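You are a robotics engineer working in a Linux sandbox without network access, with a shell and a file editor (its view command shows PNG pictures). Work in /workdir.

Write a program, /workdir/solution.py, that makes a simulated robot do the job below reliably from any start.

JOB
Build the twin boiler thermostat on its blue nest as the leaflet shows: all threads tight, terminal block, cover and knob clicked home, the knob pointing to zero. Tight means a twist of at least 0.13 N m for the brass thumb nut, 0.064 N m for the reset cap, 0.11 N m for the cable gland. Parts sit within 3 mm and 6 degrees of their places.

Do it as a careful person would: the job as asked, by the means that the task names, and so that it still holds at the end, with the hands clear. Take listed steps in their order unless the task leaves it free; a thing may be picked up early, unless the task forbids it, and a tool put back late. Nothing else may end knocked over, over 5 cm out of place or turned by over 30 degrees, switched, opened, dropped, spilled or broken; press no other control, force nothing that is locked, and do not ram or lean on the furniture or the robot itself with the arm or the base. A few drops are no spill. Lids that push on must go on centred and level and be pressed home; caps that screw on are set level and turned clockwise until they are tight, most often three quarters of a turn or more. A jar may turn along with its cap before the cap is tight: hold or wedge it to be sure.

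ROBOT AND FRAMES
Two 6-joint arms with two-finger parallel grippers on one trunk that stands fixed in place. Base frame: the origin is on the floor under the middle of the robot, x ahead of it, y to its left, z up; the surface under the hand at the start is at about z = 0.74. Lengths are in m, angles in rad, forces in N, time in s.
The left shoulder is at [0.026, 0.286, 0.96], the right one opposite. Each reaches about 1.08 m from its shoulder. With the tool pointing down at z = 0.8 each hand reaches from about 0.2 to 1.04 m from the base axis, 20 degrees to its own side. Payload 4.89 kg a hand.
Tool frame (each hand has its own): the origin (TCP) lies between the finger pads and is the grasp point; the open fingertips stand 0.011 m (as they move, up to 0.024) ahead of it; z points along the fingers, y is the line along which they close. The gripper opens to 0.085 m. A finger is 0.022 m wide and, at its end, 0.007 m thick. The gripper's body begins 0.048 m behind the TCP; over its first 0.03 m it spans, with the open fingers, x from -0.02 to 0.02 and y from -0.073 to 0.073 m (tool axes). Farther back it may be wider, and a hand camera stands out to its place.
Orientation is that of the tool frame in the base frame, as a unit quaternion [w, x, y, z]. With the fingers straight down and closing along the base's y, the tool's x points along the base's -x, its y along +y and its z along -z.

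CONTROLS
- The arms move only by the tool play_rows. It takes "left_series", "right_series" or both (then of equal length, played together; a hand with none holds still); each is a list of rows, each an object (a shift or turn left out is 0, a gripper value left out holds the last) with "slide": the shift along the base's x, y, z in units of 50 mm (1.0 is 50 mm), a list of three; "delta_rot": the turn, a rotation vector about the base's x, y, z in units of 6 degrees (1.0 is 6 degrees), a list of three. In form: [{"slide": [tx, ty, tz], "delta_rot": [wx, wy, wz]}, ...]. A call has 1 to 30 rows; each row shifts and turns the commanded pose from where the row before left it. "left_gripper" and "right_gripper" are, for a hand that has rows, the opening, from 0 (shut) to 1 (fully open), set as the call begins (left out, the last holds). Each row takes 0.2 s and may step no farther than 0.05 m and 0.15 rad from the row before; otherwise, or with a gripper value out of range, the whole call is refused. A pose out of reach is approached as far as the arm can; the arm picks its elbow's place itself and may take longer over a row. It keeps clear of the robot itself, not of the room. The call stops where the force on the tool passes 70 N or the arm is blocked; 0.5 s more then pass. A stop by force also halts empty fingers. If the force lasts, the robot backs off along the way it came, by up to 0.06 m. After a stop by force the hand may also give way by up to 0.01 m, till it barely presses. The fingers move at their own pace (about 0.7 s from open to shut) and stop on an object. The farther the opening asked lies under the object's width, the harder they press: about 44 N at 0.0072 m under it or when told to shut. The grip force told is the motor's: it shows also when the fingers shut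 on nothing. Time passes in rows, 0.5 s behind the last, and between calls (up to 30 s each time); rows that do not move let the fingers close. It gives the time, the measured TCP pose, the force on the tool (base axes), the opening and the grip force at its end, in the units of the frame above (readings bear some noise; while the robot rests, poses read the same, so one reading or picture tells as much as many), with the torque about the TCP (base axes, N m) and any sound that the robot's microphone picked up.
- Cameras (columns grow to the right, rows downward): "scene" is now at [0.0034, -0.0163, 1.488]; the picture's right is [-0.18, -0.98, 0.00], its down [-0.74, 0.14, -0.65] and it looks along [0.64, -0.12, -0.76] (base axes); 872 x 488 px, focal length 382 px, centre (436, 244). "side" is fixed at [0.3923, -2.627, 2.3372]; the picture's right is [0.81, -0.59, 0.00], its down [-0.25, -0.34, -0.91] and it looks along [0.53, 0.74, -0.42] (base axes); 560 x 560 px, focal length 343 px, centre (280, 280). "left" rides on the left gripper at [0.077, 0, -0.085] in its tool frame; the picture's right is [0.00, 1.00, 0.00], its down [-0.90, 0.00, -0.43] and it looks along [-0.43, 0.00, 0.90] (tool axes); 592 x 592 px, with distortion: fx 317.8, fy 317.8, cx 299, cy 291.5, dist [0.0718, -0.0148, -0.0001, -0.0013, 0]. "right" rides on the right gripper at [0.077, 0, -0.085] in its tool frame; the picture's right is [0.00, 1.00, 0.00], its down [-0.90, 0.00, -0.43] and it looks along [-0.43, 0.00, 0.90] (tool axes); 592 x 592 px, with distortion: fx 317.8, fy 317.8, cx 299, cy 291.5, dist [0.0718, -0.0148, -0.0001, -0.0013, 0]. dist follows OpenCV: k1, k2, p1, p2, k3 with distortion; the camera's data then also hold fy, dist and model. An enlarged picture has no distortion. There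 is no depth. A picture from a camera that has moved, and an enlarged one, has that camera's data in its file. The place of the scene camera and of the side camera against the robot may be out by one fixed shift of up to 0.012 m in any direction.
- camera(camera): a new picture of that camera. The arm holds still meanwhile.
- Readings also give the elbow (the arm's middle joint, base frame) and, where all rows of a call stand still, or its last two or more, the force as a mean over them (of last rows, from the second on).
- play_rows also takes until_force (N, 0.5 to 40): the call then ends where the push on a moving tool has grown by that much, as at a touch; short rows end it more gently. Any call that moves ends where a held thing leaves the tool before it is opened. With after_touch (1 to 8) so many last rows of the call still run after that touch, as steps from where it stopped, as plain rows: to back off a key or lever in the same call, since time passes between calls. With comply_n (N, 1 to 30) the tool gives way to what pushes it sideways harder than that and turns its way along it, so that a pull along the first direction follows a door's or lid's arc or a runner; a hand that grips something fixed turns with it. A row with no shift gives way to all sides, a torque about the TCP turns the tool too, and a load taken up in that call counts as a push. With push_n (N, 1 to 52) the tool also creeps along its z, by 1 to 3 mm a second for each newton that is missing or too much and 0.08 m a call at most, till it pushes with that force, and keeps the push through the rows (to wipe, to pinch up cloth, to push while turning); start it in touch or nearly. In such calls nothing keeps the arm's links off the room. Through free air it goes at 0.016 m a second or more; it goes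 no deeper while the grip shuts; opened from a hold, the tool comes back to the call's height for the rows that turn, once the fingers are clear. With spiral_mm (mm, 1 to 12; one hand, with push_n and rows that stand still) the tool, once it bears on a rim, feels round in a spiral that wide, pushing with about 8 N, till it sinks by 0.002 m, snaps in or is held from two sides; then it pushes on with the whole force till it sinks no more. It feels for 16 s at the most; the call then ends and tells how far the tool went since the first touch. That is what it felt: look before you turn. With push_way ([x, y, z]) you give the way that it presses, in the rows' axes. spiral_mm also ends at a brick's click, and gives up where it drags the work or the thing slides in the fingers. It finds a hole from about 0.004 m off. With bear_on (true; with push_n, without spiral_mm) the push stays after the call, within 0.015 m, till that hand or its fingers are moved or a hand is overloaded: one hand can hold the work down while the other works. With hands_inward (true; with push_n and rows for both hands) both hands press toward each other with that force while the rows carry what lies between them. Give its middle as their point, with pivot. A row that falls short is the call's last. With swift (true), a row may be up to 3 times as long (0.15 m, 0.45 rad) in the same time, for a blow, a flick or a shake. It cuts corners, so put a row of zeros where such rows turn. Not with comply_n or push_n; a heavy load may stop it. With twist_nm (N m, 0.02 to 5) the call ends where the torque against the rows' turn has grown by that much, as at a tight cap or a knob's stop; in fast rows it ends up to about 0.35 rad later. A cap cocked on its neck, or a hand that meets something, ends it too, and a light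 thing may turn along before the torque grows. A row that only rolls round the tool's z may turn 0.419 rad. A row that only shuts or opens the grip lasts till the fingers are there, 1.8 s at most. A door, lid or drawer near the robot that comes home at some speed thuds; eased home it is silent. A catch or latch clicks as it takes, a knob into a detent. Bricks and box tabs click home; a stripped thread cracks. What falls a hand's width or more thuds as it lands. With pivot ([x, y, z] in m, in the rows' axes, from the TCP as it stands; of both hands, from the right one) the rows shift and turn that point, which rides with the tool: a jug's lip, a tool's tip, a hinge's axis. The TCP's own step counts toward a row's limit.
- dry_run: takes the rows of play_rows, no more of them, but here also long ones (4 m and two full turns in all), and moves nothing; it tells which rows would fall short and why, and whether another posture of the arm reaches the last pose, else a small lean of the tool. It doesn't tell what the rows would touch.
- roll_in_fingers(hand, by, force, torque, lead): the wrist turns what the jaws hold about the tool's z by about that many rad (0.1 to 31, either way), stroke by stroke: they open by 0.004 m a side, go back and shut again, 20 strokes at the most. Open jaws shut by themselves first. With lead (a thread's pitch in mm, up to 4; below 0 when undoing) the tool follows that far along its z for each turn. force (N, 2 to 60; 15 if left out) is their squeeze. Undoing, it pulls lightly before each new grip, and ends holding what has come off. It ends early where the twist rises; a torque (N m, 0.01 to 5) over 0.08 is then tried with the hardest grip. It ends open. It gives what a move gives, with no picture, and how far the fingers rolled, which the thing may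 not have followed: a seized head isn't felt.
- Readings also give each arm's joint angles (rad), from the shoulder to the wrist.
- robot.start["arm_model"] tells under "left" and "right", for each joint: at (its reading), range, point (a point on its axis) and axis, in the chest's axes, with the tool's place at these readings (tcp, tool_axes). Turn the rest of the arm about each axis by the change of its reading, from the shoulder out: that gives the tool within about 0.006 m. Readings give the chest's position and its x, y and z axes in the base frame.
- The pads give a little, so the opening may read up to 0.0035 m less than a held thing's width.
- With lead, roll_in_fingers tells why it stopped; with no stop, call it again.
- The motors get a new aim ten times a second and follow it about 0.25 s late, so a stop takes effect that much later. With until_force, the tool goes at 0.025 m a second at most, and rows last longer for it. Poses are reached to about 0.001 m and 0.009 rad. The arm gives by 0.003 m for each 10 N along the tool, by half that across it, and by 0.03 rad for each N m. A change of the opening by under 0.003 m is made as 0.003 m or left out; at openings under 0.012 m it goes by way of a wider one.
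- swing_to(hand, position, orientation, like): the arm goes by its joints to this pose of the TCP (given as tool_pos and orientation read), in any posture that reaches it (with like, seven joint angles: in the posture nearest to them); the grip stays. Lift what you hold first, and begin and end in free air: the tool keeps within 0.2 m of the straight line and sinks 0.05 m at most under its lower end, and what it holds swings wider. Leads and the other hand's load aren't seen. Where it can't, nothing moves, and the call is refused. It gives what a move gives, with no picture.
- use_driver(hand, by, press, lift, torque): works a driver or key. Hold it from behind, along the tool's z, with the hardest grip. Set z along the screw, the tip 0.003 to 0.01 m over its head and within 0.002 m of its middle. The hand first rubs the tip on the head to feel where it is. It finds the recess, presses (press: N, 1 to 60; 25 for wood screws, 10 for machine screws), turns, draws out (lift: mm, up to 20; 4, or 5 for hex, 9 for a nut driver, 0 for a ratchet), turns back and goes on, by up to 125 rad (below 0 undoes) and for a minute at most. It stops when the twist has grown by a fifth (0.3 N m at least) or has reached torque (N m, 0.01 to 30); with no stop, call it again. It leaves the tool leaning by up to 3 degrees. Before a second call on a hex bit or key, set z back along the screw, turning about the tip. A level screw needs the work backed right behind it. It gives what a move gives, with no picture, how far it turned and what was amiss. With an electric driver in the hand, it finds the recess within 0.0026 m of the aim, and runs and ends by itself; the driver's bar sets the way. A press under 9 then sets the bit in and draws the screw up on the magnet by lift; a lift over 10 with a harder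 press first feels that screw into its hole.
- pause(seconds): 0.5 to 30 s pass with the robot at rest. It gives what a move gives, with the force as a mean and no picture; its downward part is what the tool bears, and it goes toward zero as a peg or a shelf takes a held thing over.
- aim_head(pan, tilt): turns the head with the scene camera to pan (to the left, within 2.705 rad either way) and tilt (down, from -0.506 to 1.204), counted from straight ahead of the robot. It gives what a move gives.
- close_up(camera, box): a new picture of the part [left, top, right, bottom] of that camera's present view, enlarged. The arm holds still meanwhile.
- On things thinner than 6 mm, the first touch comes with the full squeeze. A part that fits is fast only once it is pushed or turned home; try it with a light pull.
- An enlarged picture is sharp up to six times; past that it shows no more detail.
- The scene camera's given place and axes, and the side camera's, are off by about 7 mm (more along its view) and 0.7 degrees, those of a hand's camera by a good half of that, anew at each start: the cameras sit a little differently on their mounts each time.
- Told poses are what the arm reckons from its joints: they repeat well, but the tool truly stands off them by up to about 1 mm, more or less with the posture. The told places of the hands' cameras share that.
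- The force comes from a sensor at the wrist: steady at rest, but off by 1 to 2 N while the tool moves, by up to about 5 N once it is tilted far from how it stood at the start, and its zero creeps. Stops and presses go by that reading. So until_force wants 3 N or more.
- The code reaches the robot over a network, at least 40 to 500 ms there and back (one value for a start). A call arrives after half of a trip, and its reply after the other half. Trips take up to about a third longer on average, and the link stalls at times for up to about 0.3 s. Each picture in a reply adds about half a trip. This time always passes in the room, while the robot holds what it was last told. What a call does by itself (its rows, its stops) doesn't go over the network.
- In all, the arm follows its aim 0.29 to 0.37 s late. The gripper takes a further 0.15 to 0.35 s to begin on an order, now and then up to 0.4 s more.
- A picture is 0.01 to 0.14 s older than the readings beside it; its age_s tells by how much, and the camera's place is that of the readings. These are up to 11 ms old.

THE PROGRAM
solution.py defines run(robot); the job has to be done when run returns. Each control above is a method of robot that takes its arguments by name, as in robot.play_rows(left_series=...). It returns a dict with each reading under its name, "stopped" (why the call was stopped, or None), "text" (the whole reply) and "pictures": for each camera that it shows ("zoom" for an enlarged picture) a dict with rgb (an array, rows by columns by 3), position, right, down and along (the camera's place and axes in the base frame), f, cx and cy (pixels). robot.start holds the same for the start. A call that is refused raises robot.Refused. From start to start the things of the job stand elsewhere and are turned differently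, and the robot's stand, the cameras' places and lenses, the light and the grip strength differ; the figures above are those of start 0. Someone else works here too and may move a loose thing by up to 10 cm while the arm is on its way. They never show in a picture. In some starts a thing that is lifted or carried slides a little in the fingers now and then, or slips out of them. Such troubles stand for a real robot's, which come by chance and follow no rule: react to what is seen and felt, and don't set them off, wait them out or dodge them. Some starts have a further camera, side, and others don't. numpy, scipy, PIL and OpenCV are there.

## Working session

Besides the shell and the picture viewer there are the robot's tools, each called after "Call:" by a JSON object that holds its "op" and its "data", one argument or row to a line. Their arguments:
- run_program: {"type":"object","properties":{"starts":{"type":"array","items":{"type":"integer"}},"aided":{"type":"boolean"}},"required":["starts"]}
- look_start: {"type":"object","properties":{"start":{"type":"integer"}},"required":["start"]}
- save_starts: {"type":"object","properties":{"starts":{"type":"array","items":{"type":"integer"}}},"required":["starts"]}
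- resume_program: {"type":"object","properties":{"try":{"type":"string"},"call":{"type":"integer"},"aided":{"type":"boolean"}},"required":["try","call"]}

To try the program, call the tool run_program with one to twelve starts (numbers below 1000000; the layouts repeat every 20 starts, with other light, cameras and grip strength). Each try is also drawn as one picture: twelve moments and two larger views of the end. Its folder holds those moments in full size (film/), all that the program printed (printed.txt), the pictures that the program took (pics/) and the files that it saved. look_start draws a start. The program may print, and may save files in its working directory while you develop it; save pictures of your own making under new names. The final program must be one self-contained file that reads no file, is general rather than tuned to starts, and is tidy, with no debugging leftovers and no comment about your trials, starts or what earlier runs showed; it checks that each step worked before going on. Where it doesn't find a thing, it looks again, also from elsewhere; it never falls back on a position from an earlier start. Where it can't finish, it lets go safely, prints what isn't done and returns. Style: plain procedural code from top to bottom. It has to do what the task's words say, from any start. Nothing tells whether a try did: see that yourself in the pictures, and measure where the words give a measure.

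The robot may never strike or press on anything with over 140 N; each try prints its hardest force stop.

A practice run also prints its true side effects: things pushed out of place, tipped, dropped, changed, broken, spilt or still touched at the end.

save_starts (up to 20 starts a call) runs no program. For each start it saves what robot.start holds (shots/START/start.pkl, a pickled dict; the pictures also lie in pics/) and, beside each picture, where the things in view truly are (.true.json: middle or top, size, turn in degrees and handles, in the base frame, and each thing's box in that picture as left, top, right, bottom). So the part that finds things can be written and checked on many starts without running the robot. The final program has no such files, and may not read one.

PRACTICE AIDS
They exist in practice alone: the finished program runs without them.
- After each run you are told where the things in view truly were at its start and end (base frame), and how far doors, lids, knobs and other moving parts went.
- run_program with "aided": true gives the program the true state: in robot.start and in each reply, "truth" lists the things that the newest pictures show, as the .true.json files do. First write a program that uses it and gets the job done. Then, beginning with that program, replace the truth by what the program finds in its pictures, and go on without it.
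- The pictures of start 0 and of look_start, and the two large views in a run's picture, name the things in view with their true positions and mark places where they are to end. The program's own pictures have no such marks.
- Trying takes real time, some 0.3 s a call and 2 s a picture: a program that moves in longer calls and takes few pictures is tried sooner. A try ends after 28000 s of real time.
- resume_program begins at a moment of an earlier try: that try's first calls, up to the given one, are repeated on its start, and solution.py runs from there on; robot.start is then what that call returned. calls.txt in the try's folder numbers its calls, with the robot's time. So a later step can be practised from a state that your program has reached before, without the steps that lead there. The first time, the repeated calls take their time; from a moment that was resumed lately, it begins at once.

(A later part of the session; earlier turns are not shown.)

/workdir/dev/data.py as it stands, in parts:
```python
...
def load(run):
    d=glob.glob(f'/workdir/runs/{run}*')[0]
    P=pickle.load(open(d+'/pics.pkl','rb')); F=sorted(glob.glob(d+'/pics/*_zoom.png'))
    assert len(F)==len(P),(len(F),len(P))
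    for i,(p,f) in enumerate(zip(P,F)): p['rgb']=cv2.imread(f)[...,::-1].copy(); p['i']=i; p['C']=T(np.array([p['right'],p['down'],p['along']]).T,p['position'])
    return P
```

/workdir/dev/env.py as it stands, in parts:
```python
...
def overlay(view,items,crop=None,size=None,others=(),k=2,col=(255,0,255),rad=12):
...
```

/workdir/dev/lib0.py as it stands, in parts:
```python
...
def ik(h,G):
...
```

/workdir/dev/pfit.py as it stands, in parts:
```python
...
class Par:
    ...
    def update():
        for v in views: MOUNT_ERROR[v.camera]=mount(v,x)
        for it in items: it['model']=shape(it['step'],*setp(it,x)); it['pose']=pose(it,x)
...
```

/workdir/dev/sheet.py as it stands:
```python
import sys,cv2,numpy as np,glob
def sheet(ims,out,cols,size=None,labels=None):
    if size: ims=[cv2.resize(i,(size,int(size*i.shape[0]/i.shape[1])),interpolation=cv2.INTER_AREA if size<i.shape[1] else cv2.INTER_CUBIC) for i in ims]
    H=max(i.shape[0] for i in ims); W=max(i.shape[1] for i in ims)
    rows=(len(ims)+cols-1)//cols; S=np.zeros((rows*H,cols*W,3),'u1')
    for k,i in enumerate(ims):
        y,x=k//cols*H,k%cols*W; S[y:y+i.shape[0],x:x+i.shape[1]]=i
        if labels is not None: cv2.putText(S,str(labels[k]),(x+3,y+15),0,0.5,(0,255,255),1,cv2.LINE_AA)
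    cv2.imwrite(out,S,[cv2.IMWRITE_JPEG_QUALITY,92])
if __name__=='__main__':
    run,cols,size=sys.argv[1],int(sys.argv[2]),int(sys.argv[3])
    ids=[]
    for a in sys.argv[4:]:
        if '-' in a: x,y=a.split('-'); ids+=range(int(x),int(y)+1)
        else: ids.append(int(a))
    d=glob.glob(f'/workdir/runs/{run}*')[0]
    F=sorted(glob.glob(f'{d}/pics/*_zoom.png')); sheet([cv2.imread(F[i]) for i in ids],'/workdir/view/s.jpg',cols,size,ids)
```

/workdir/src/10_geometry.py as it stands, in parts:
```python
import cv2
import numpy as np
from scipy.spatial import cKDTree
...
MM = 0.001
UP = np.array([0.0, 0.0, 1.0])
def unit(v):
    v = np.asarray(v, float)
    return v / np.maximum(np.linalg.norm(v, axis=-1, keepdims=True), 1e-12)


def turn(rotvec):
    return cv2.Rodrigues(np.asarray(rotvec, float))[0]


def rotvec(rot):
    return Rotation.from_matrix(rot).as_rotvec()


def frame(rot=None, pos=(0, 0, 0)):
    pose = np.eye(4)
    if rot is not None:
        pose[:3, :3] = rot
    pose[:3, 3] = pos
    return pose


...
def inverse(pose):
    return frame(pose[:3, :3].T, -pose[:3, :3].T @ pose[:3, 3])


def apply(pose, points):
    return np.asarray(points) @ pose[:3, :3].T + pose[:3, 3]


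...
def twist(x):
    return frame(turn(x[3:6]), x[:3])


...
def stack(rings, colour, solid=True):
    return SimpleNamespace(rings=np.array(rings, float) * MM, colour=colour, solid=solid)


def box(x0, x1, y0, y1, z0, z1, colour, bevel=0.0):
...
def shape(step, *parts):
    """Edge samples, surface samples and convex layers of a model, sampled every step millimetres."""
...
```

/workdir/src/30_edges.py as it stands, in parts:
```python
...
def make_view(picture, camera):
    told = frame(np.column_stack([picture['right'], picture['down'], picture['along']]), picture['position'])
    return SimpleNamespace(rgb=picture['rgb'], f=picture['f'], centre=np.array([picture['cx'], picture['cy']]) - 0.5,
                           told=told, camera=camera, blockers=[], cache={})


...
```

View /workdir/view/s.jpg

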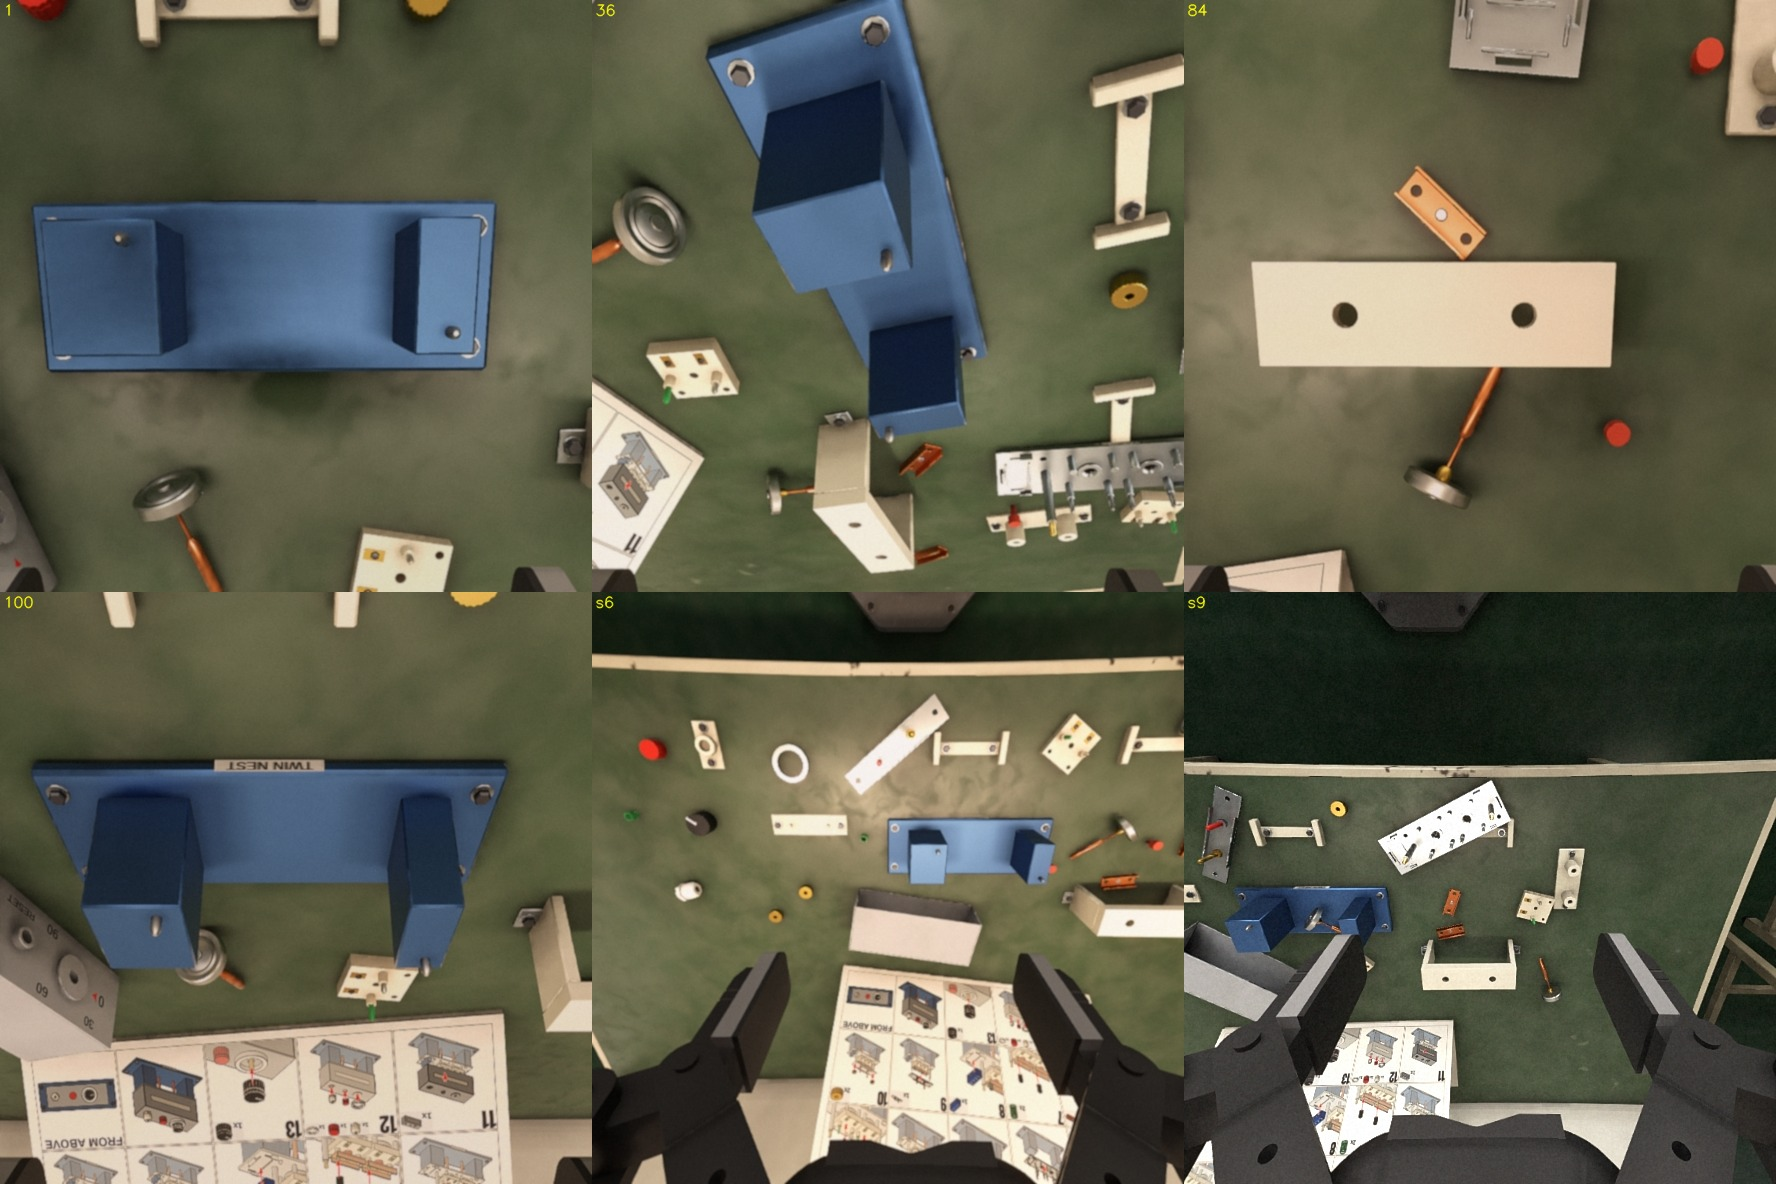

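```bash
cd /workdir; cat > src/40_arm.py <<'E'


# ---------------------------------------------------------------- the arms

SIDE = {'left': 1, 'right': -1}
UPPER_ARM, FOREARM, WRIST_OFFSET, WRIST_DROP, TOOL_LENGTH = 0.425, 0.392, 0.134, 0.1, 0.242
ARM_RADIUS, FULL_GAP = 0.06, 85.0
DOWN = np.diag([-1.0, 1.0, -1.0])
CAMERA_MOUNT = frame(turn([0, -np.arctan2(0.43, 0.9), 0]) @ turn([0, 0, np.pi / 2]), (0.077, 0, -0.085))
MOUNT_ERROR = {'scene': np.eye(4), 'left': np.eye(4), 'right': np.eye(4)}

cell = SimpleNamespace(robot=None, reading={}, table=0.74, nest=None, fixtures={}, parts=[], walls=[], held=None,
                       working=None, mounts={})


def arm_base(hand):
    return np.array([0.06, 0.42 * SIDE[hand], 0.96])


def dot(a, b):
    return np.sum(a * b, axis=-1)


def posture(hand, tools):
    """For a stack of tool poses: joint angles, whether the arm gets there, and balls that cover its forearm and wrist."""
    side, x, z = SIDE[hand], tools[:, :3, 0], tools[:, :3, 2]
    wrist = tools[:, :3, 3] - TOOL_LENGTH * z - arm_base(hand)
    reach = np.hypot(wrist[:, 0], wrist[:, 1])
    pan = np.arctan2(wrist[:, 1], wrist[:, 0]) + side * np.arcsin(np.minimum(WRIST_OFFSET / reach, 1))
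    out = np.column_stack([np.cos(pan), np.sin(pan), 0 * pan])
    across = np.cross(UP, out)
    drop = unit(np.cross(z, across))
    knuckle = wrist - WRIST_DROP * drop
    bend = (dot(knuckle, out) ** 2 + knuckle[:, 2] ** 2 - UPPER_ARM ** 2 - FOREARM ** 2) / (2 * UPPER_ARM * FOREARM)
    elbow = np.arccos(np.clip(bend, -1, 1))
    lift = np.arctan2(dot(knuckle, out), knuckle[:, 2]) - np.arctan2(FOREARM * np.sin(elbow), UPPER_ARM + FOREARM * np.cos(elbow))
    pitch, lean = np.arctan2(-drop[:, 2], dot(drop, out)), np.arcsin(np.clip(dot(z, across), -1, 1))
    roll = np.arctan2(dot(np.cross(-drop, x), z), -dot(drop, x))
    able = (bend < 0.95) & (elbow < 2.65) & (reach > 0.25) & (np.abs(roll) < 2.9) & (np.abs(lean) < 1.15) & (np.abs(pitch) < 1.35)
    forearm = out * np.sin(lift + elbow)[:, None] + UP * np.cos(lift + elbow)[:, None]
    balls = [wrist + k * z for k in (-0.01, 0.04, 0.08)] + [knuckle + k * side * across for k in (0, 0.06, 0.135)] \
        + [knuckle + 0.127 * side * across - k * forearm for k in (0.08, 0.16, 0.24)] + [(wrist + knuckle) / 2]
    return np.column_stack([pan, lift, elbow, pitch, lean, roll]), able, np.stack(balls, axis=1) + arm_base(hand)


def tool_axes(joints):
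    """The tool's orientations for a stack of joint angles."""
    angles = np.column_stack([joints[:, 0], joints[:, 3], joints[:, 4], -joints[:, 5]])
    return (Rotation.from_euler('ZYX', angles[:, :3]) * Rotation.from_euler('z', angles[:, 3:])).as_matrix() @ DOWN


def fingertip(gap):
    """How far the fingertips stand ahead of the tool's origin at this opening (mm)."""
    return np.sqrt(57.15 ** 2 - (gap / 2 - 6) ** 2) - 32.95


def gripper_boxes(gap, closed=None):
    """Boxes (x0, x1, y0, y1, z0, z1 in mm) over one half of the gripper, as it closes from gap to closed."""
    closed = gap if closed is None else closed
    inner, outer, tip = closed / 2, gap / 2, max(fingertip(gap), fingertip(closed))
    return np.array([[-11, 11, inner, outer + 7.5, tip - 40, tip],
                     [-8, 8, inner + 7, outer + 14, tip - 40, tip - 5.5],
                     [-15, 15, max(inner - 2, 0), outer + 23, tip - 54, tip - 36],
                     [-19.5, 19.5, max(inner - 12, 0), min(outer + 38, 74), -60, tip - 44],
                     [-15, 15, 20, min(outer + 54, 75), -60, tip - 56],
                     [-20, 20, 0, 75, -102, -48],
                     [-38, 38, 0, 38, -150, -98],
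                     [30, 66, 0, 12, -140, -100],
                     [64, 99, 0, 17, -122, -84]])


@lru_cache(maxsize=None)
def gripper_shape(gap):
    return shape(9, *[box(x0, x1, *sorted((s * y0, s * y1)), z0, z1, 'dark')
                      for x0, x1, y0, y1, z0, z1 in gripper_boxes(gap) for s in (-1, 1)])


def order(name, **arguments):
    """One call to the robot; its readings are kept."""
    reply = getattr(cell.robot, name)(**arguments)
    cell.reading.update({key: value for key, value in reply.items() if key.startswith(tuple(SIDE))})
    return reply


def tool(hand):
    w, x, y, z = cell.reading[hand + '_orientation']
    return frame(Rotation.from_quat([x, y, z, w]).as_matrix(), cell.reading[hand + '_tool_pos'])


def finger_gap(hand):
    return cell.reading[hand + '_finger_gap'] / MM


def play(hand, poses, gap=None, **options):
    """Take the tool through these poses, one to a row."""
    poses = [tool(hand)] + list(poses)
    rows = [{'slide': ((b[:3, 3] - a[:3, 3]) / 0.05).tolist(),
             'delta_rot': (np.degrees(rotvec(b[:3, :3] @ a[:3, :3].T)) / 6).tolist()} for a, b in zip(poses, poses[1:])]
    if gap is not None:
        options[hand + '_gripper'] = float(np.clip(gap / FULL_GAP, 0, 1))
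    for first in range(0, len(rows), 30):
        reply = order('play_rows', **{hand + '_series': rows[first:first + 30]}, **options)
        if reply['stopped']:
            break
    return reply


def line(start, goal, step=0.045):
    shift, swing = goal[:3, 3] - start[:3, 3], rotvec(goal[:3, :3] @ start[:3, :3].T)
    count = int(max(np.linalg.norm(shift) / step, np.linalg.norm(swing) / 0.14)) + 1
    return [frame(turn(swing * k) @ start[:3, :3], start[:3, 3] + shift * k) for k in np.arange(1, count + 1) / count]


def move(hand, goal, step=0.045, gap=None, **options):
    return play(hand, line(tool(hand), goal, step), gap, **options)


def set_gap(hand, gap):
    return play(hand, [tool(hand)], gap)
E
sed -i 's/^import numpy as np$/import numpy as np\nfrom functools import lru_cache/' src/10_geometry.py
export OMP_NUM_THREADS=1 OPENBLAS_NUM_THREADS=1; cat > /tmp/a.py <<'E'
exec(open('/workdir/dev/env.py').read())
import lib0
cal=pickle.load(open('keep/cal_model.pkl','rb')); MOUNT_ERROR.update({h:twist(x) for h,x in cal.items()})
rng=np.random.default_rng(0)
G=np.array([frame(turn(rng.normal(size=3)*.5)@DOWN,[.6,-.2,.85]) for _ in range(5)])
q,ok,balls=posture('right',G)
for g,qq,R in zip(G,q,tool_axes(q)): print(qq,lib0.ik('right',g),np.abs(R-g[:3,:3]).max())
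P=pickle.load(open('keep/005_start0/pics.pkl','rb')); F=sorted(glob.glob('keep/005_start0/pics/*_zoom.png'))
ims=[]
for p,f in zip(P,F):
    p['rgb']=cv2.imread(f)[...,::-1].copy(); v=make_view(p,p['hand'])
    if p['hand']=='left': print((inverse(p['tool'])@v.told).round(4)[:3], CAMERA_MOUNT[:3]) if len(ims)<2 else 0
    pose=p.get('other',p['tool']); g=p.get('ogap',p['gap'])*1000
    m=shape(1.5,*[box(x0,x1,*sorted((s*y0,s*y1)),z0,z1,'dark') for x0,x1,y0,y1,z0,z1 in gripper_boxes(g) for s in (-1,1)])
    v.rgb=(255*(v.rgb/255.)**.55).astype('u1'); ims.append(overlay(v,[(m,pose)],size=480))
sheet(ims,'view/s.jpg',4)
E
python3 /tmp/a.py
```

```text
[ 0.127  0.392  1.932 -0.064  0.065 -0.191] [ 0.127  0.392  1.932 -0.064  0.065 -0.191] 2.220446049250313e-16
[ 0.138  0.367  2.077 -0.27   0.039 -0.038] [ 0.138  0.367  2.077 -0.27   0.039 -0.038] 1.1102230246251565e-16
[-0.117  0.543  1.745  0.501  0.655  0.082] [-0.117  0.543  1.745  0.501  0.655  0.082] 2.220446049250313e-16
[ 0.426  0.537  1.884 -0.036 -0.705  0.391] [ 0.426  0.537  1.884 -0.036 -0.705  0.391] 1.3877787807814457e-16
[ 0.446  0.885  1.215  0.96  -0.768  1.563] [ 0.446  0.885  1.215  0.96  -0.768  1.563] 2.7755575615628914e-16
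[[ 0.    -0.903 -0.43   0.078]
 [ 1.     0.001 -0.002  0.001]
 [ 0.002 -0.43   0.903 -0.085]] [[ 0.    -0.902 -0.431  0.077]
 [ 1.     0.     0.     0.   ]
 [ 0.    -0.431  0.902 -0.085]]
```

View /workdir/view/s.jpg

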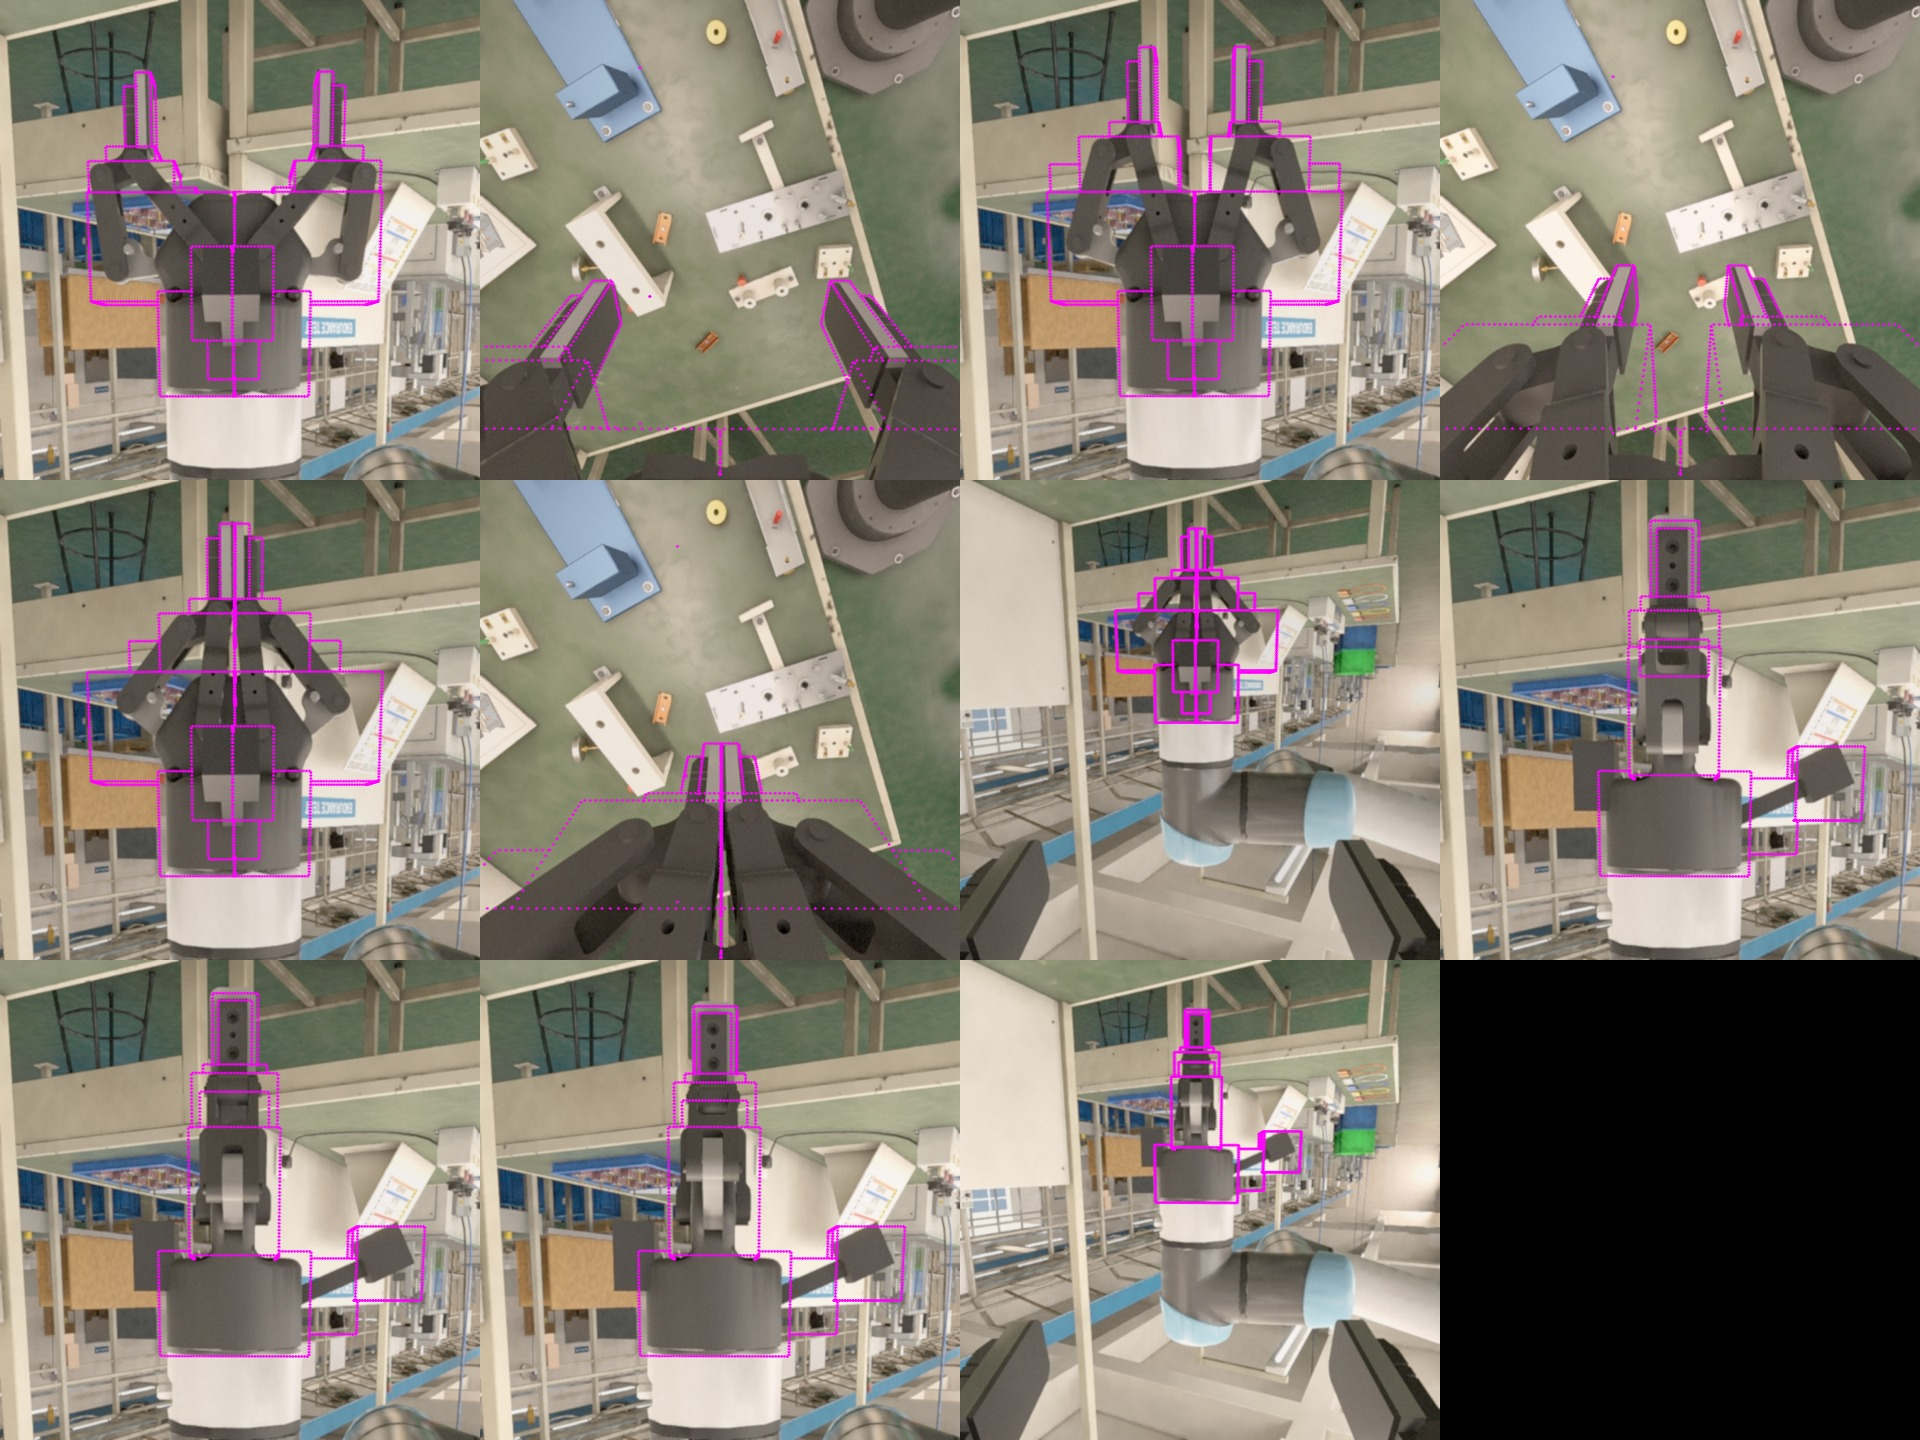

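```bash
cd /workdir; python3 - <<'E'
s=open('src/40_arm.py').read()
s=s.replace("""                     [30, 66, 0, 12, -140, -100],""","""                     [-58, -35, 0, 22, -120, -82],
                     [30, 66, 0, 12, -140, -100],""")
s=s.replace("""def gripper_shape(gap):
    return shape(9, *[box(x0, x1, *sorted((s * y0, s * y1)), z0, z1, 'dark')
                      for x0, x1, y0, y1, z0, z1 in gripper_boxes(gap) for s in (-1, 1)])
""","""def gripper_shape(gap, count=None):
    return shape(16, *[box(x0, x1, *sorted((s * y0, s * y1)), z0, z1, 'dark')
                       for x0, x1, y0, y1, z0, z1 in gripper_boxes(gap)[:count] for s in (-1, 1)])
""")
s+='''

# ---------------------------------------------------------------- travelling over the bench

GRID, GRID_CORNER, GRID_SIZE = 0.005, np.array([-0.2, -1.4]), np.array([400, 560])
LOWEST_FLIGHT = 0.075


def obstacles(*ignored):
    """Everything known to stand on the bench, as (model, pose) pairs."""
    loose = [(part.kind.model, part.pose) for part in cell.parts
             if part.pose is not None and part is not cell.held and not any(part is other for other in ignored)]
    return list(cell.fixtures.values()) + cell.walls + loose


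def grid_index(points):
    index = np.clip(((points[..., :2] - GRID_CORNER) / GRID).astype(int), 0, GRID_SIZE - 1)
    return index[..., 0], index[..., 1]


def skylines(things, margin):
    """Height maps of these things, widened for the hand and for the arm."""
    heights = np.full(GRID_SIZE, cell.table, np.float32)
    for model, pose in things:
        points = apply(pose, model.cloud)
        np.maximum.at(heights, grid_index(points), points[:, 2])
    sizes = [2 * round(width / GRID) + 1 for width in (margin, margin + ARM_RADIUS)]
    return [cv2.dilate(heights, cv2.getStructuringElement(cv2.MORPH_ELLIPSE, (n, n))) for n in sizes]


def hand_points(hand, gap):
    """Points over the gripper and what it holds, in the tool's frame."""
    points = gripper_shape(round(gap)).cloud
    if cell.held is not None and cell.held.hand == hand:
        cloud = cell.held.kind.model.cloud
        points = np.concatenate([points, apply(cell.held.in_hand, cloud[::len(cloud) // 300 + 1])])
    return points


def lift_needed(hand, poses, points, maps, margin, floor):
    """How far each pose has to rise to clear the height maps by the margin and stay above the floor."""
    balls = posture(hand, poses)[2]
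    world = points @ poses[:, :3, :3].transpose(0, 2, 1) + poses[:, None, :3, 3]
    for_hand = np.maximum(maps[0][grid_index(world)] + margin, floor) - world[..., 2]
    for_arm = maps[1][grid_index(balls)] + margin + ARM_RADIUS - balls[..., 2]
    return np.maximum(np.maximum(for_hand.max(axis=1), for_arm.max(axis=1)), 0)


def sweep(hand, start, goal):
    """Poses close together along a straight line, with the wrist's joints turning evenly."""
    first, last = posture(hand, np.array([start, goal]))[0]
    count = int(max(np.linalg.norm(goal[:3, 3] - start[:3, 3]) / 0.012, np.abs(last - first)[[0, 3, 4, 5]].sum() / 0.04)) + 2
    share = np.linspace(0, 1, count)[:, None]
    poses = np.tile(np.eye(4), (count, 1, 1))
    poses[:, :3, :3] = tool_axes(first + share * (last - first))
    poses[:, :3, 3] = start[:3, 3] + share * (goal[:3, 3] - start[:3, 3])
    return poses


def arch(heights):
    """The lowest profile over these heights that has no dip."""
    return np.minimum(np.maximum.accumulate(heights), np.maximum.accumulate(heights[::-1])[::-1])


def in_rows(poses, step):
    """Thin dense poses out to rows that gather speed and slow down again."""
    turns = np.einsum('nij,nij->n', poses[1:, :3, :3], poses[:-1, :3, :3])
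    effort = np.maximum(np.linalg.norm(np.diff(poses[:, :3, 3], axis=0), axis=1) / step,
                        np.arccos(np.clip((turns - 1) / 2, -1, 1)) / 0.14)
    done = np.concatenate([[0], np.cumsum(effort + 1e-9)])
    steps = np.ones(int(done[-1]) + 2)
    steps[[0, -1]] = 0.5
    rows = []
    for place in np.interp(np.cumsum(steps) / steps.sum() * done[-1], done, np.arange(len(poses))):
        index = min(int(place), len(poses) - 2)
        a, b, share = poses[index], poses[index + 1], place - index
        rows.append(frame(turn(share * rotvec(b[:3, :3] @ a[:3, :3].T)) @ a[:3, :3], a[:3, 3] + share * (b[:3, 3] - a[:3, 3])))
    return rows


def route(hand, start, goal, gap):
    """Rows up from start, over everything on the bench, and down to goal; None if there is no way."""
    maps, points = skylines(obstacles(), 0.02), hand_points(hand, gap)
    middle = (start[:3, 3] + goal[:3, 3]) / 2
    nearer = middle - 0.15 * unit((middle - arm_base(hand)) * [1, 1, 0])
    detours = ([], [frame(start[:3, :3], goal[:3, 3])], [frame(goal[:3, :3], start[:3, 3])],
               [frame(start[:3, :3], nearer), frame(goal[:3, :3], nearer)])
    ways = []
    for detour in detours:
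        stops = [start, *detour, goal]
        poses = np.concatenate([sweep(hand, a, b) for a, b in zip(stops, stops[1:])])
        poses[:, 2, 3] = arch(poses[:, 2, 3] + lift_needed(hand, poses, points, maps, 0.02, cell.table + LOWEST_FLIGHT))
        joints, able, _ = posture(hand, poses)
        if (able | (joints[:, 2] > 0.15) & (joints[:, 2] < 2.8) & (np.abs(joints[:, 5]) < 3)).all():
            rows = in_rows(np.concatenate([[start], poses, [goal]]), 0.046)
            ways.append((len(rows) + 60 * poses[:, 2, 3].max(), rows))
            if poses[:, 2, 3].max() < max(start[2, 3], goal[2, 3], cell.table + 0.15) + 0.03:
                break
    return min(ways, key=lambda way: way[0])[1] if ways else None


def park_pose(hand):
    return frame(DOWN, (0.42, 0.62 * SIDE[hand], 1.1))


def travel(hand, goal, gap=None):
    """Bring a hand to goal through free air, with the other hand out of its way. Tells whether it got there."""
    if cell.working not in (None, hand):
        idle, cell.working = cell.working, None
        travel(idle, park_pose(idle))
    cell.working = hand
    rows = route(hand, tool(hand), goal, max(finger_gap(hand), gap or 0))
    return rows is not None and not play(hand, rows, gap)['stopped']


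# ---------------------------------------------------------------- taking pictures


def hand_picture(hand, column, row, half):
    """An enlarged picture of the hand camera's view around this pixel."""
    half = np.clip(half, 49.5, 296)
    column, row = np.clip([column, row], half, 592 - half)
    reply = order('close_up', camera=hand, box=[float(v) for v in (column - half, row - half, column + half, row + half)])
    view = make_view(reply['pictures']['zoom'], hand)
    view.tool = view.told @ inverse(cell.mounts[hand])
    view.blockers = [(gripper_shape(round(finger_gap(hand)), 6), view.tool)]
    return view


def picture_of(hand, points, margin):
    """An enlarged picture that holds these points and a margin around them."""
    local = apply(inverse(tool(hand) @ cell.mounts[hand] @ MOUNT_ERROR[hand]), points)
    depth = np.maximum(local[:, 2:], 0.02)
    slopes = np.clip(local[:, :2] / depth, -1, 1)
    uv = (299, 291.5) + 317.8 * slopes * (1 + 0.065 * np.sum(slopes ** 2, axis=1, keepdims=True))
    low, high = (uv - 317.8 * margin / depth).min(axis=0), (uv + 317.8 * margin / depth).max(axis=0)
    return hand_picture(hand, *(low + high) / 2, (high - low).max() / 2)


def viewpoint(hand, target, distance, heading, slant):
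    """The tool pose whose camera sees target from that distance, looking along heading, slant away from straight down."""
    sight = turn([0, 0, heading]) @ [np.sin(slant), 0, -np.cos(slant)]
    right = turn([0, 0, heading]) @ [0, -1, 0]
    axes = np.column_stack([right, np.cross(sight, right), sight]) @ turn([-0.26, 0, 0])
    return frame(axes, target - distance * sight) @ inverse(cell.mounts[hand])
'''
open('src/40_arm.py','w').write(s)
E
cat > /tmp/a.py <<'E'
exec(open('/workdir/dev/env.py').read())
import glob
for s in (0,3,7):
    st=pickle.load(open(f'shots/{s}/start.pkl','rb')); cell.reading=st
    for h in SIDE:
        if h in st['pictures']: print(s,h,(inverse(tool(h))@make_view(st['pictures'][h],h).told)[:3].ravel().round(4))
for s in range(20):
    st=pickle.load(open(f'shots/{s}/start.pkl','rb')); print(s,list(st['pictures']),end='; ')
print(json.load(open(sorted(glob.glob('keep/005_start0/pics/*_zoom.json'))[0])))
P=pickle.load(open('keep/004_start0/pics.pkl','rb'))
E=np.array([np.r_[(D:=inverse(CAMERA_MOUNT)@inverse(p['tool'])@frame(np.array([p['right'],p['down'],p['along']]).T,p['position']))[:3,3],rotvec(D[:3,:3])] for p in P])*1000
print(E[:83].mean(0),E[:83].std(0),E[83:].mean(0),E[83:].std(0)); print(E[:12])
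E
python3 /tmp/a.py
```

```text
0 left [ 0.    -0.902 -0.432  0.078  1.     0.    -0.    -0.001  0.    -0.432  0.902 -0.085]
0 right [ 0.    -0.902 -0.432  0.076  1.    -0.     0.001 -0.001 -0.001 -0.432  0.902 -0.084]
3 left [-0.    -0.903 -0.43   0.078  1.    -0.    -0.     0.001  0.    -0.43   0.903 -0.085]
3 right [-0.001 -0.902 -0.431  0.077  1.    -0.001  0.001 -0.001 -0.001 -0.431  0.902 -0.084]
7 left [-0.001 -0.902 -0.431  0.078  1.    -0.    -0.001 -0.     0.001 -0.431  0.902 -0.085]
7 right [ 0.001 -0.903 -0.431  0.076  1.     0.002 -0.    -0.     0.001 -0.431  0.903 -0.084]
0 ['scene', 'right', 'left', 'side']; 1 ['scene', 'right', 'left', 'side']; 2 ['scene', 'right', 'left', 'side']; 3 ['scene', 'right', 'left', 'side']; 4 ['scene', 'right', 'left']; 5 ['scene', 'right', 'left', 'side']; 6 ['scene', 'right', 'left', 'side']; 7 ['scene', 'right', 'left', 'side']; 8 ['scene', 'right', 'left', 'side']; 9 ['scene', 'right', 'left']; 10 ['scene', 'right', 'left']; 11 ['scene', 'right', 'left', 'side']; 12 ['scene', 'right', 'left']; 13 ['scene', 'right', 'left', 'side']; 14 ['scene', 'right', 'left', 'side']; 15 ['scene', 'right', 'left', 'side']; 16 ['scene', 'right', 'left', 'side']; 17 ['scene', 'right', 'left', 'side']; 18 ['scene', 'right', 'left', 'side']; 19 ['scene', 'right', 'left', 'side']; {'position': [0.4201, -0.2704, 1.1195], 'right': [-0.8991, 0.4377, -0.0014], 'down': [-0.0894, -0.1805, 0.9795], 'along': [0.4285, 0.8808, 0.2014], 'f': 900.7, 'cx': 294.4, 'cy': 593.8, 'age_s': 0.042}
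[-0.235 -0.297  0.86   0.249 -0.46  -0.048] [0.407 0.401 0.392 1.422 1.176 1.101] [-0.305 -0.002  0.135  0.243 -0.518 -0.116] [0.669 0.622 0.587 1.482 1.083 1.089]
[[-0.8    0.18   1.069 -1.365  0.293  0.583]
 [-1.001  0.205  0.973 -1.461  0.6    0.978]
 [-0.405  0.377  1.111 -0.446 -1.789 -0.78 ]
 [-0.601  0.642  0.876  0.31   0.057  0.863]
 [-0.017  0.23   1.301 -0.981 -1.417 -0.22 ]
 [-0.32   0.05   1.533 -1.382 -1.317  1.273]
 [-0.8    0.131  1.262 -2.067  0.637  0.684]
 [-0.9    0.131  1.263 -1.97   0.735  0.746]
 [-0.15   0.473  0.726 -1.662 -0.713  1.569]
 [-0.454  0.327  0.898 -1.683 -0.083 -0.857]
 [-0.853  0.157  1.165 -0.931 -0.195 -1.166]
 [-0.657  0.126  0.831 -0.611 -0.046  1.204]]
```

```bash
cd /workdir; export OMP_NUM_THREADS=1 OPENBLAS_NUM_THREADS=1; cat > /tmp/a.py <<'E'
exec(open('/workdir/dev/env.py').read())
P=pickle.load(open('keep/004_start0/pics.pkl','rb'))
last=None
for i,p in enumerate(P):
    if last is not None and np.allclose(last,p['tool']): continue
    last=p['tool']; d=p['position']-(p['tool']@CAMERA_MOUNT)[:3,3]
    if i%2==0: print(i,p['hand'],(d*1000).round(1),p['tool'][:3,3].round(2),np.round(p['q'],1))
for s in range(8):
    st=pickle.load(open(f'shots/{s}/start.pkl','rb')); cell.reading=st
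    print(s,[((st['pictures'][h]['position']-(tool(h)@CAMERA_MOUNT)[:3,3])*1000).round(1) for h in SIDE])
E
python3 /tmp/a.py
```

```text
0 right [ 0.4 -0.8 -1. ] [ 0.73 -0.09  0.97] [0.3 0.8 0.  0.9 1.5 1.5 0.3]
2 right [ 0.6 -0.4 -1. ] [ 0.86 -0.14  0.87] [0.2 1.2 0.  0.4 1.4 1.5 0.2]
4 right [ 0.5 -0.  -1.2] [ 0.84 -0.4   0.85] [-0.1  0.9  0.   0.9  1.6  1.6 -0.1]
6 right [ 0.4 -0.8 -1.2] [ 0.69 -0.37  0.85] [-0.1  0.6  0.   1.5  1.9  1.6 -0.1]
8 right [ 0.6 -0.1 -0.6] [ 0.7  -0.31  0.87] [-0.   0.6  0.   1.5  1.9  1.6 -0. ]
10 right [ 0.4 -0.9 -1.1] [ 0.66 -0.5   0.85] [-0.3  0.5  0.   1.6  2.   1.6 -0.3]
12 right [ 0.5 -0.5 -0.5] [ 0.61 -0.2   0.85] [0.1 0.5 0.  1.7 2.  1.5 0.1]
16 right [ 0.7 -0.6 -0.7] [ 0.55 -0.02  0.89] [0.4 0.5 0.  1.5 1.9 1.5 0.4]
18 right [ 1.  -0.6 -0.6] [ 0.48 -0.03  0.87] [0.7 0.4 0.  2.2 3.2 2.  0.6]
22 right [ 0.7 -0.4 -0.8] [ 0.48 -0.42  0.87] [-0.5  0.1  0.   2.8  3.5  1.2 -0.4]
24 right [ 1.  -0.4 -0.8] [ 0.52 -0.34  0.88] [-0.2  0.2  0.   2.6  3.6  1.5 -0.1]
26 right [ 1.  -0.4 -0.8] [ 0.57 -0.37  0.88] [-0.2  0.3  0.   2.5  3.5  1.4 -0.2]
28 right [ 0.9 -0.6 -1. ] [ 0.63 -0.43  0.87] [-0.4  0.4  0.   2.4  3.4  1.3 -0.3]
30 right [ 0.7 -0.4 -0.3] [ 0.62 -0.28  0.95] [0.  0.2 0.  2.3 3.2 1.6 0. ]
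32 right [ 0.8 -0.6 -0.5] [ 0.74 -0.03  0.9 ] [0.4 0.7 0.  1.6 3.  1.9 0.3]
38 right [ 0.5  0.1 -0.6] [ 0.78 -0.21  0.9 ] [-0.1  0.6  0.   1.5  2.3  1.  -1.3]
40 right [ 0.2 -0.  -0.8] [ 0.77 -0.46  0.88] [-0.4  0.6  0.   1.5  2.   1.  -1.8]
42 right [ 0.6  0.3 -0.7] [ 0.62 -0.42  0.89] [-0.5  0.3  0.   2.   2.1  1.  -1.8]
44 right [ 0.4 -0.  -0.3] [ 0.62 -0.38  0.9 ] [-0.4  0.3  0.   2.   2.2  1.  -1.8]
46 right [ 0.6 -0.1 -0.5] [ 0.59 -0.55  0.88] [-0.7  0.3  0.   1.9  2.   1.  -2.1]
48 right [ 0.8 -0.1 -0.8] [ 0.53 -0.25  0.88] [-0.2  0.2  0.   2.3  2.5  1.  -1.5]
52 right [ 0.5 -0.1 -0.6] [ 0.48 -0.09  0.92] [ 0.2  0.1  0.   2.3  2.7  1.  -1.1]
54 right [ 0.5 -0.7 -0.8] [0.53 0.02 0.88] [0.7 0.7 0.  1.4 1.8 2.1 2.1]
58 right [ 0.7 -0.7 -0.7] [ 0.53 -0.37  0.88] [0.1 0.3 0.  2.2 2.6 2.2 1.4]
60 right [ 0.5 -0.9 -0.7] [ 0.57 -0.29  0.88] [0.3 0.4 0.  2.  2.4 2.2 1.6]
62 right [ 0.5 -1.  -0.7] [ 0.62 -0.32  0.89] [0.2 0.4 0.  1.9 2.4 2.2 1.5]
64 right [ 0.5 -0.9 -1. ] [ 0.68 -0.38  0.88] [0.1 0.5 0.  1.8 2.5 2.2 1.3]
66 right [ 0.6 -0.9 -0.7] [ 0.72 -0.17  0.96] [0.4 0.6 0.  1.3 1.9 2.2 1.7]
68 right [ 0.6 -0.5 -0.5] [0.64 0.04 0.98] [0.7 0.8 0.  0.9 1.4 2.1 2. ]
70 right [ 0.3 -0.4 -1. ] [ 0.7  -0.11  0.98] [ 0.2  0.6  0.   1.1  1.6  1.4 -2.4]
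72 right [ 0.4  0.1 -1.3] [ 0.69 -0.43  0.86] [-0.3  0.6  0.   1.5  1.9  1.5 -2.9]
76 right [-0.4 -0.2 -0.8] [ 0.58 -0.34  0.87] [-0.1  0.4  0.   1.9  2.   1.5 -2.8]
78 right [ 0.3 -0.2 -0.7] [ 0.54 -0.19  0.87] [ 0.1  0.3  0.   1.9  2.   1.4 -2.5]
82 right [ 0.6 -0.1 -0.3] [ 0.49 -0.02  0.9 ] [ 0.4  0.4  0.   1.7  2.   1.4 -2.2]
86 left [-0.7 -0.6  0.1] [0.7  0.25 0.86] [0.  0.6 0.  1.4 1.9 1.6 0.1]
88 left [-0.7 -0.7 -0.5] [0.57 0.28 0.86] [0.  0.4 0.  1.9 2.  1.6 0. ]
94 left [-0.1 -0.3  0.1] [0.53 0.28 0.9 ] [0.  0.2 0.  2.5 3.4 1.6 0. ]
96 left [-0.3 -0.4 -0.3] [0.68 0.35 0.87] [-0.1  0.5  0.   2.2  3.4  1.5 -0.1]
104 left [-0.7 -0.3  0. ] [0.62 0.19 0.89] [0.4 0.5 0.  1.7 2.1 2.2 1.7]
106 left [-0.3 -0.2 -0.1] [0.5  0.23 0.89] [0.4 0.3 0.  2.1 2.2 2.2 1.7]
112 left [-0.9 -1.1 -0.1] [0.6  0.35 0.9 ] [-0.4  0.2  0.   2.1  2.2  1.  -1.7]
114 left [-1.1 -0.9 -0.1] [0.74 0.4  0.88] [-0.4  0.6  0.   1.7  2.1  1.  -1.7]
122 left [-1.2 -0.6 -0.3] [0.62 0.28 0.89] [-0.   0.4  0.   1.7  1.9  1.5 -2.7]
124 left [-1.7 -0.7  0. ] [0.57 0.18 0.94] [ 0.1  0.3  0.   1.7  1.8  1.4 -2.5]
0 [array([-0.9, -0.9, -0.1]), array([ 0.5, -0.5, -0.7])]
1 [array([-0.9,  0.2,  0.1]), array([ 0.4, -0.5, -0.8])]
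2 [array([ 0.9,  0.8, -0.3]), array([-0.5,  0.3, -0.9])]
3 [array([-0.8,  0.5, -0.1]), array([ 0. , -0.6, -1.3])]
4 [array([ 0.6,  1.2, -0.1]), array([-0.8,  0.2, -1.2])]
5 [array([-1. ,  0.7, -0.2]), array([ 0. , -0.8, -1.1])]
6 [array([ 0.7, -0.9, -0.1]), array([ 0.5,  0.4, -0.7])]
7 [array([-1.2, -0.4, -0.4]), array([ 0.7, -0.4, -0.7])]
```

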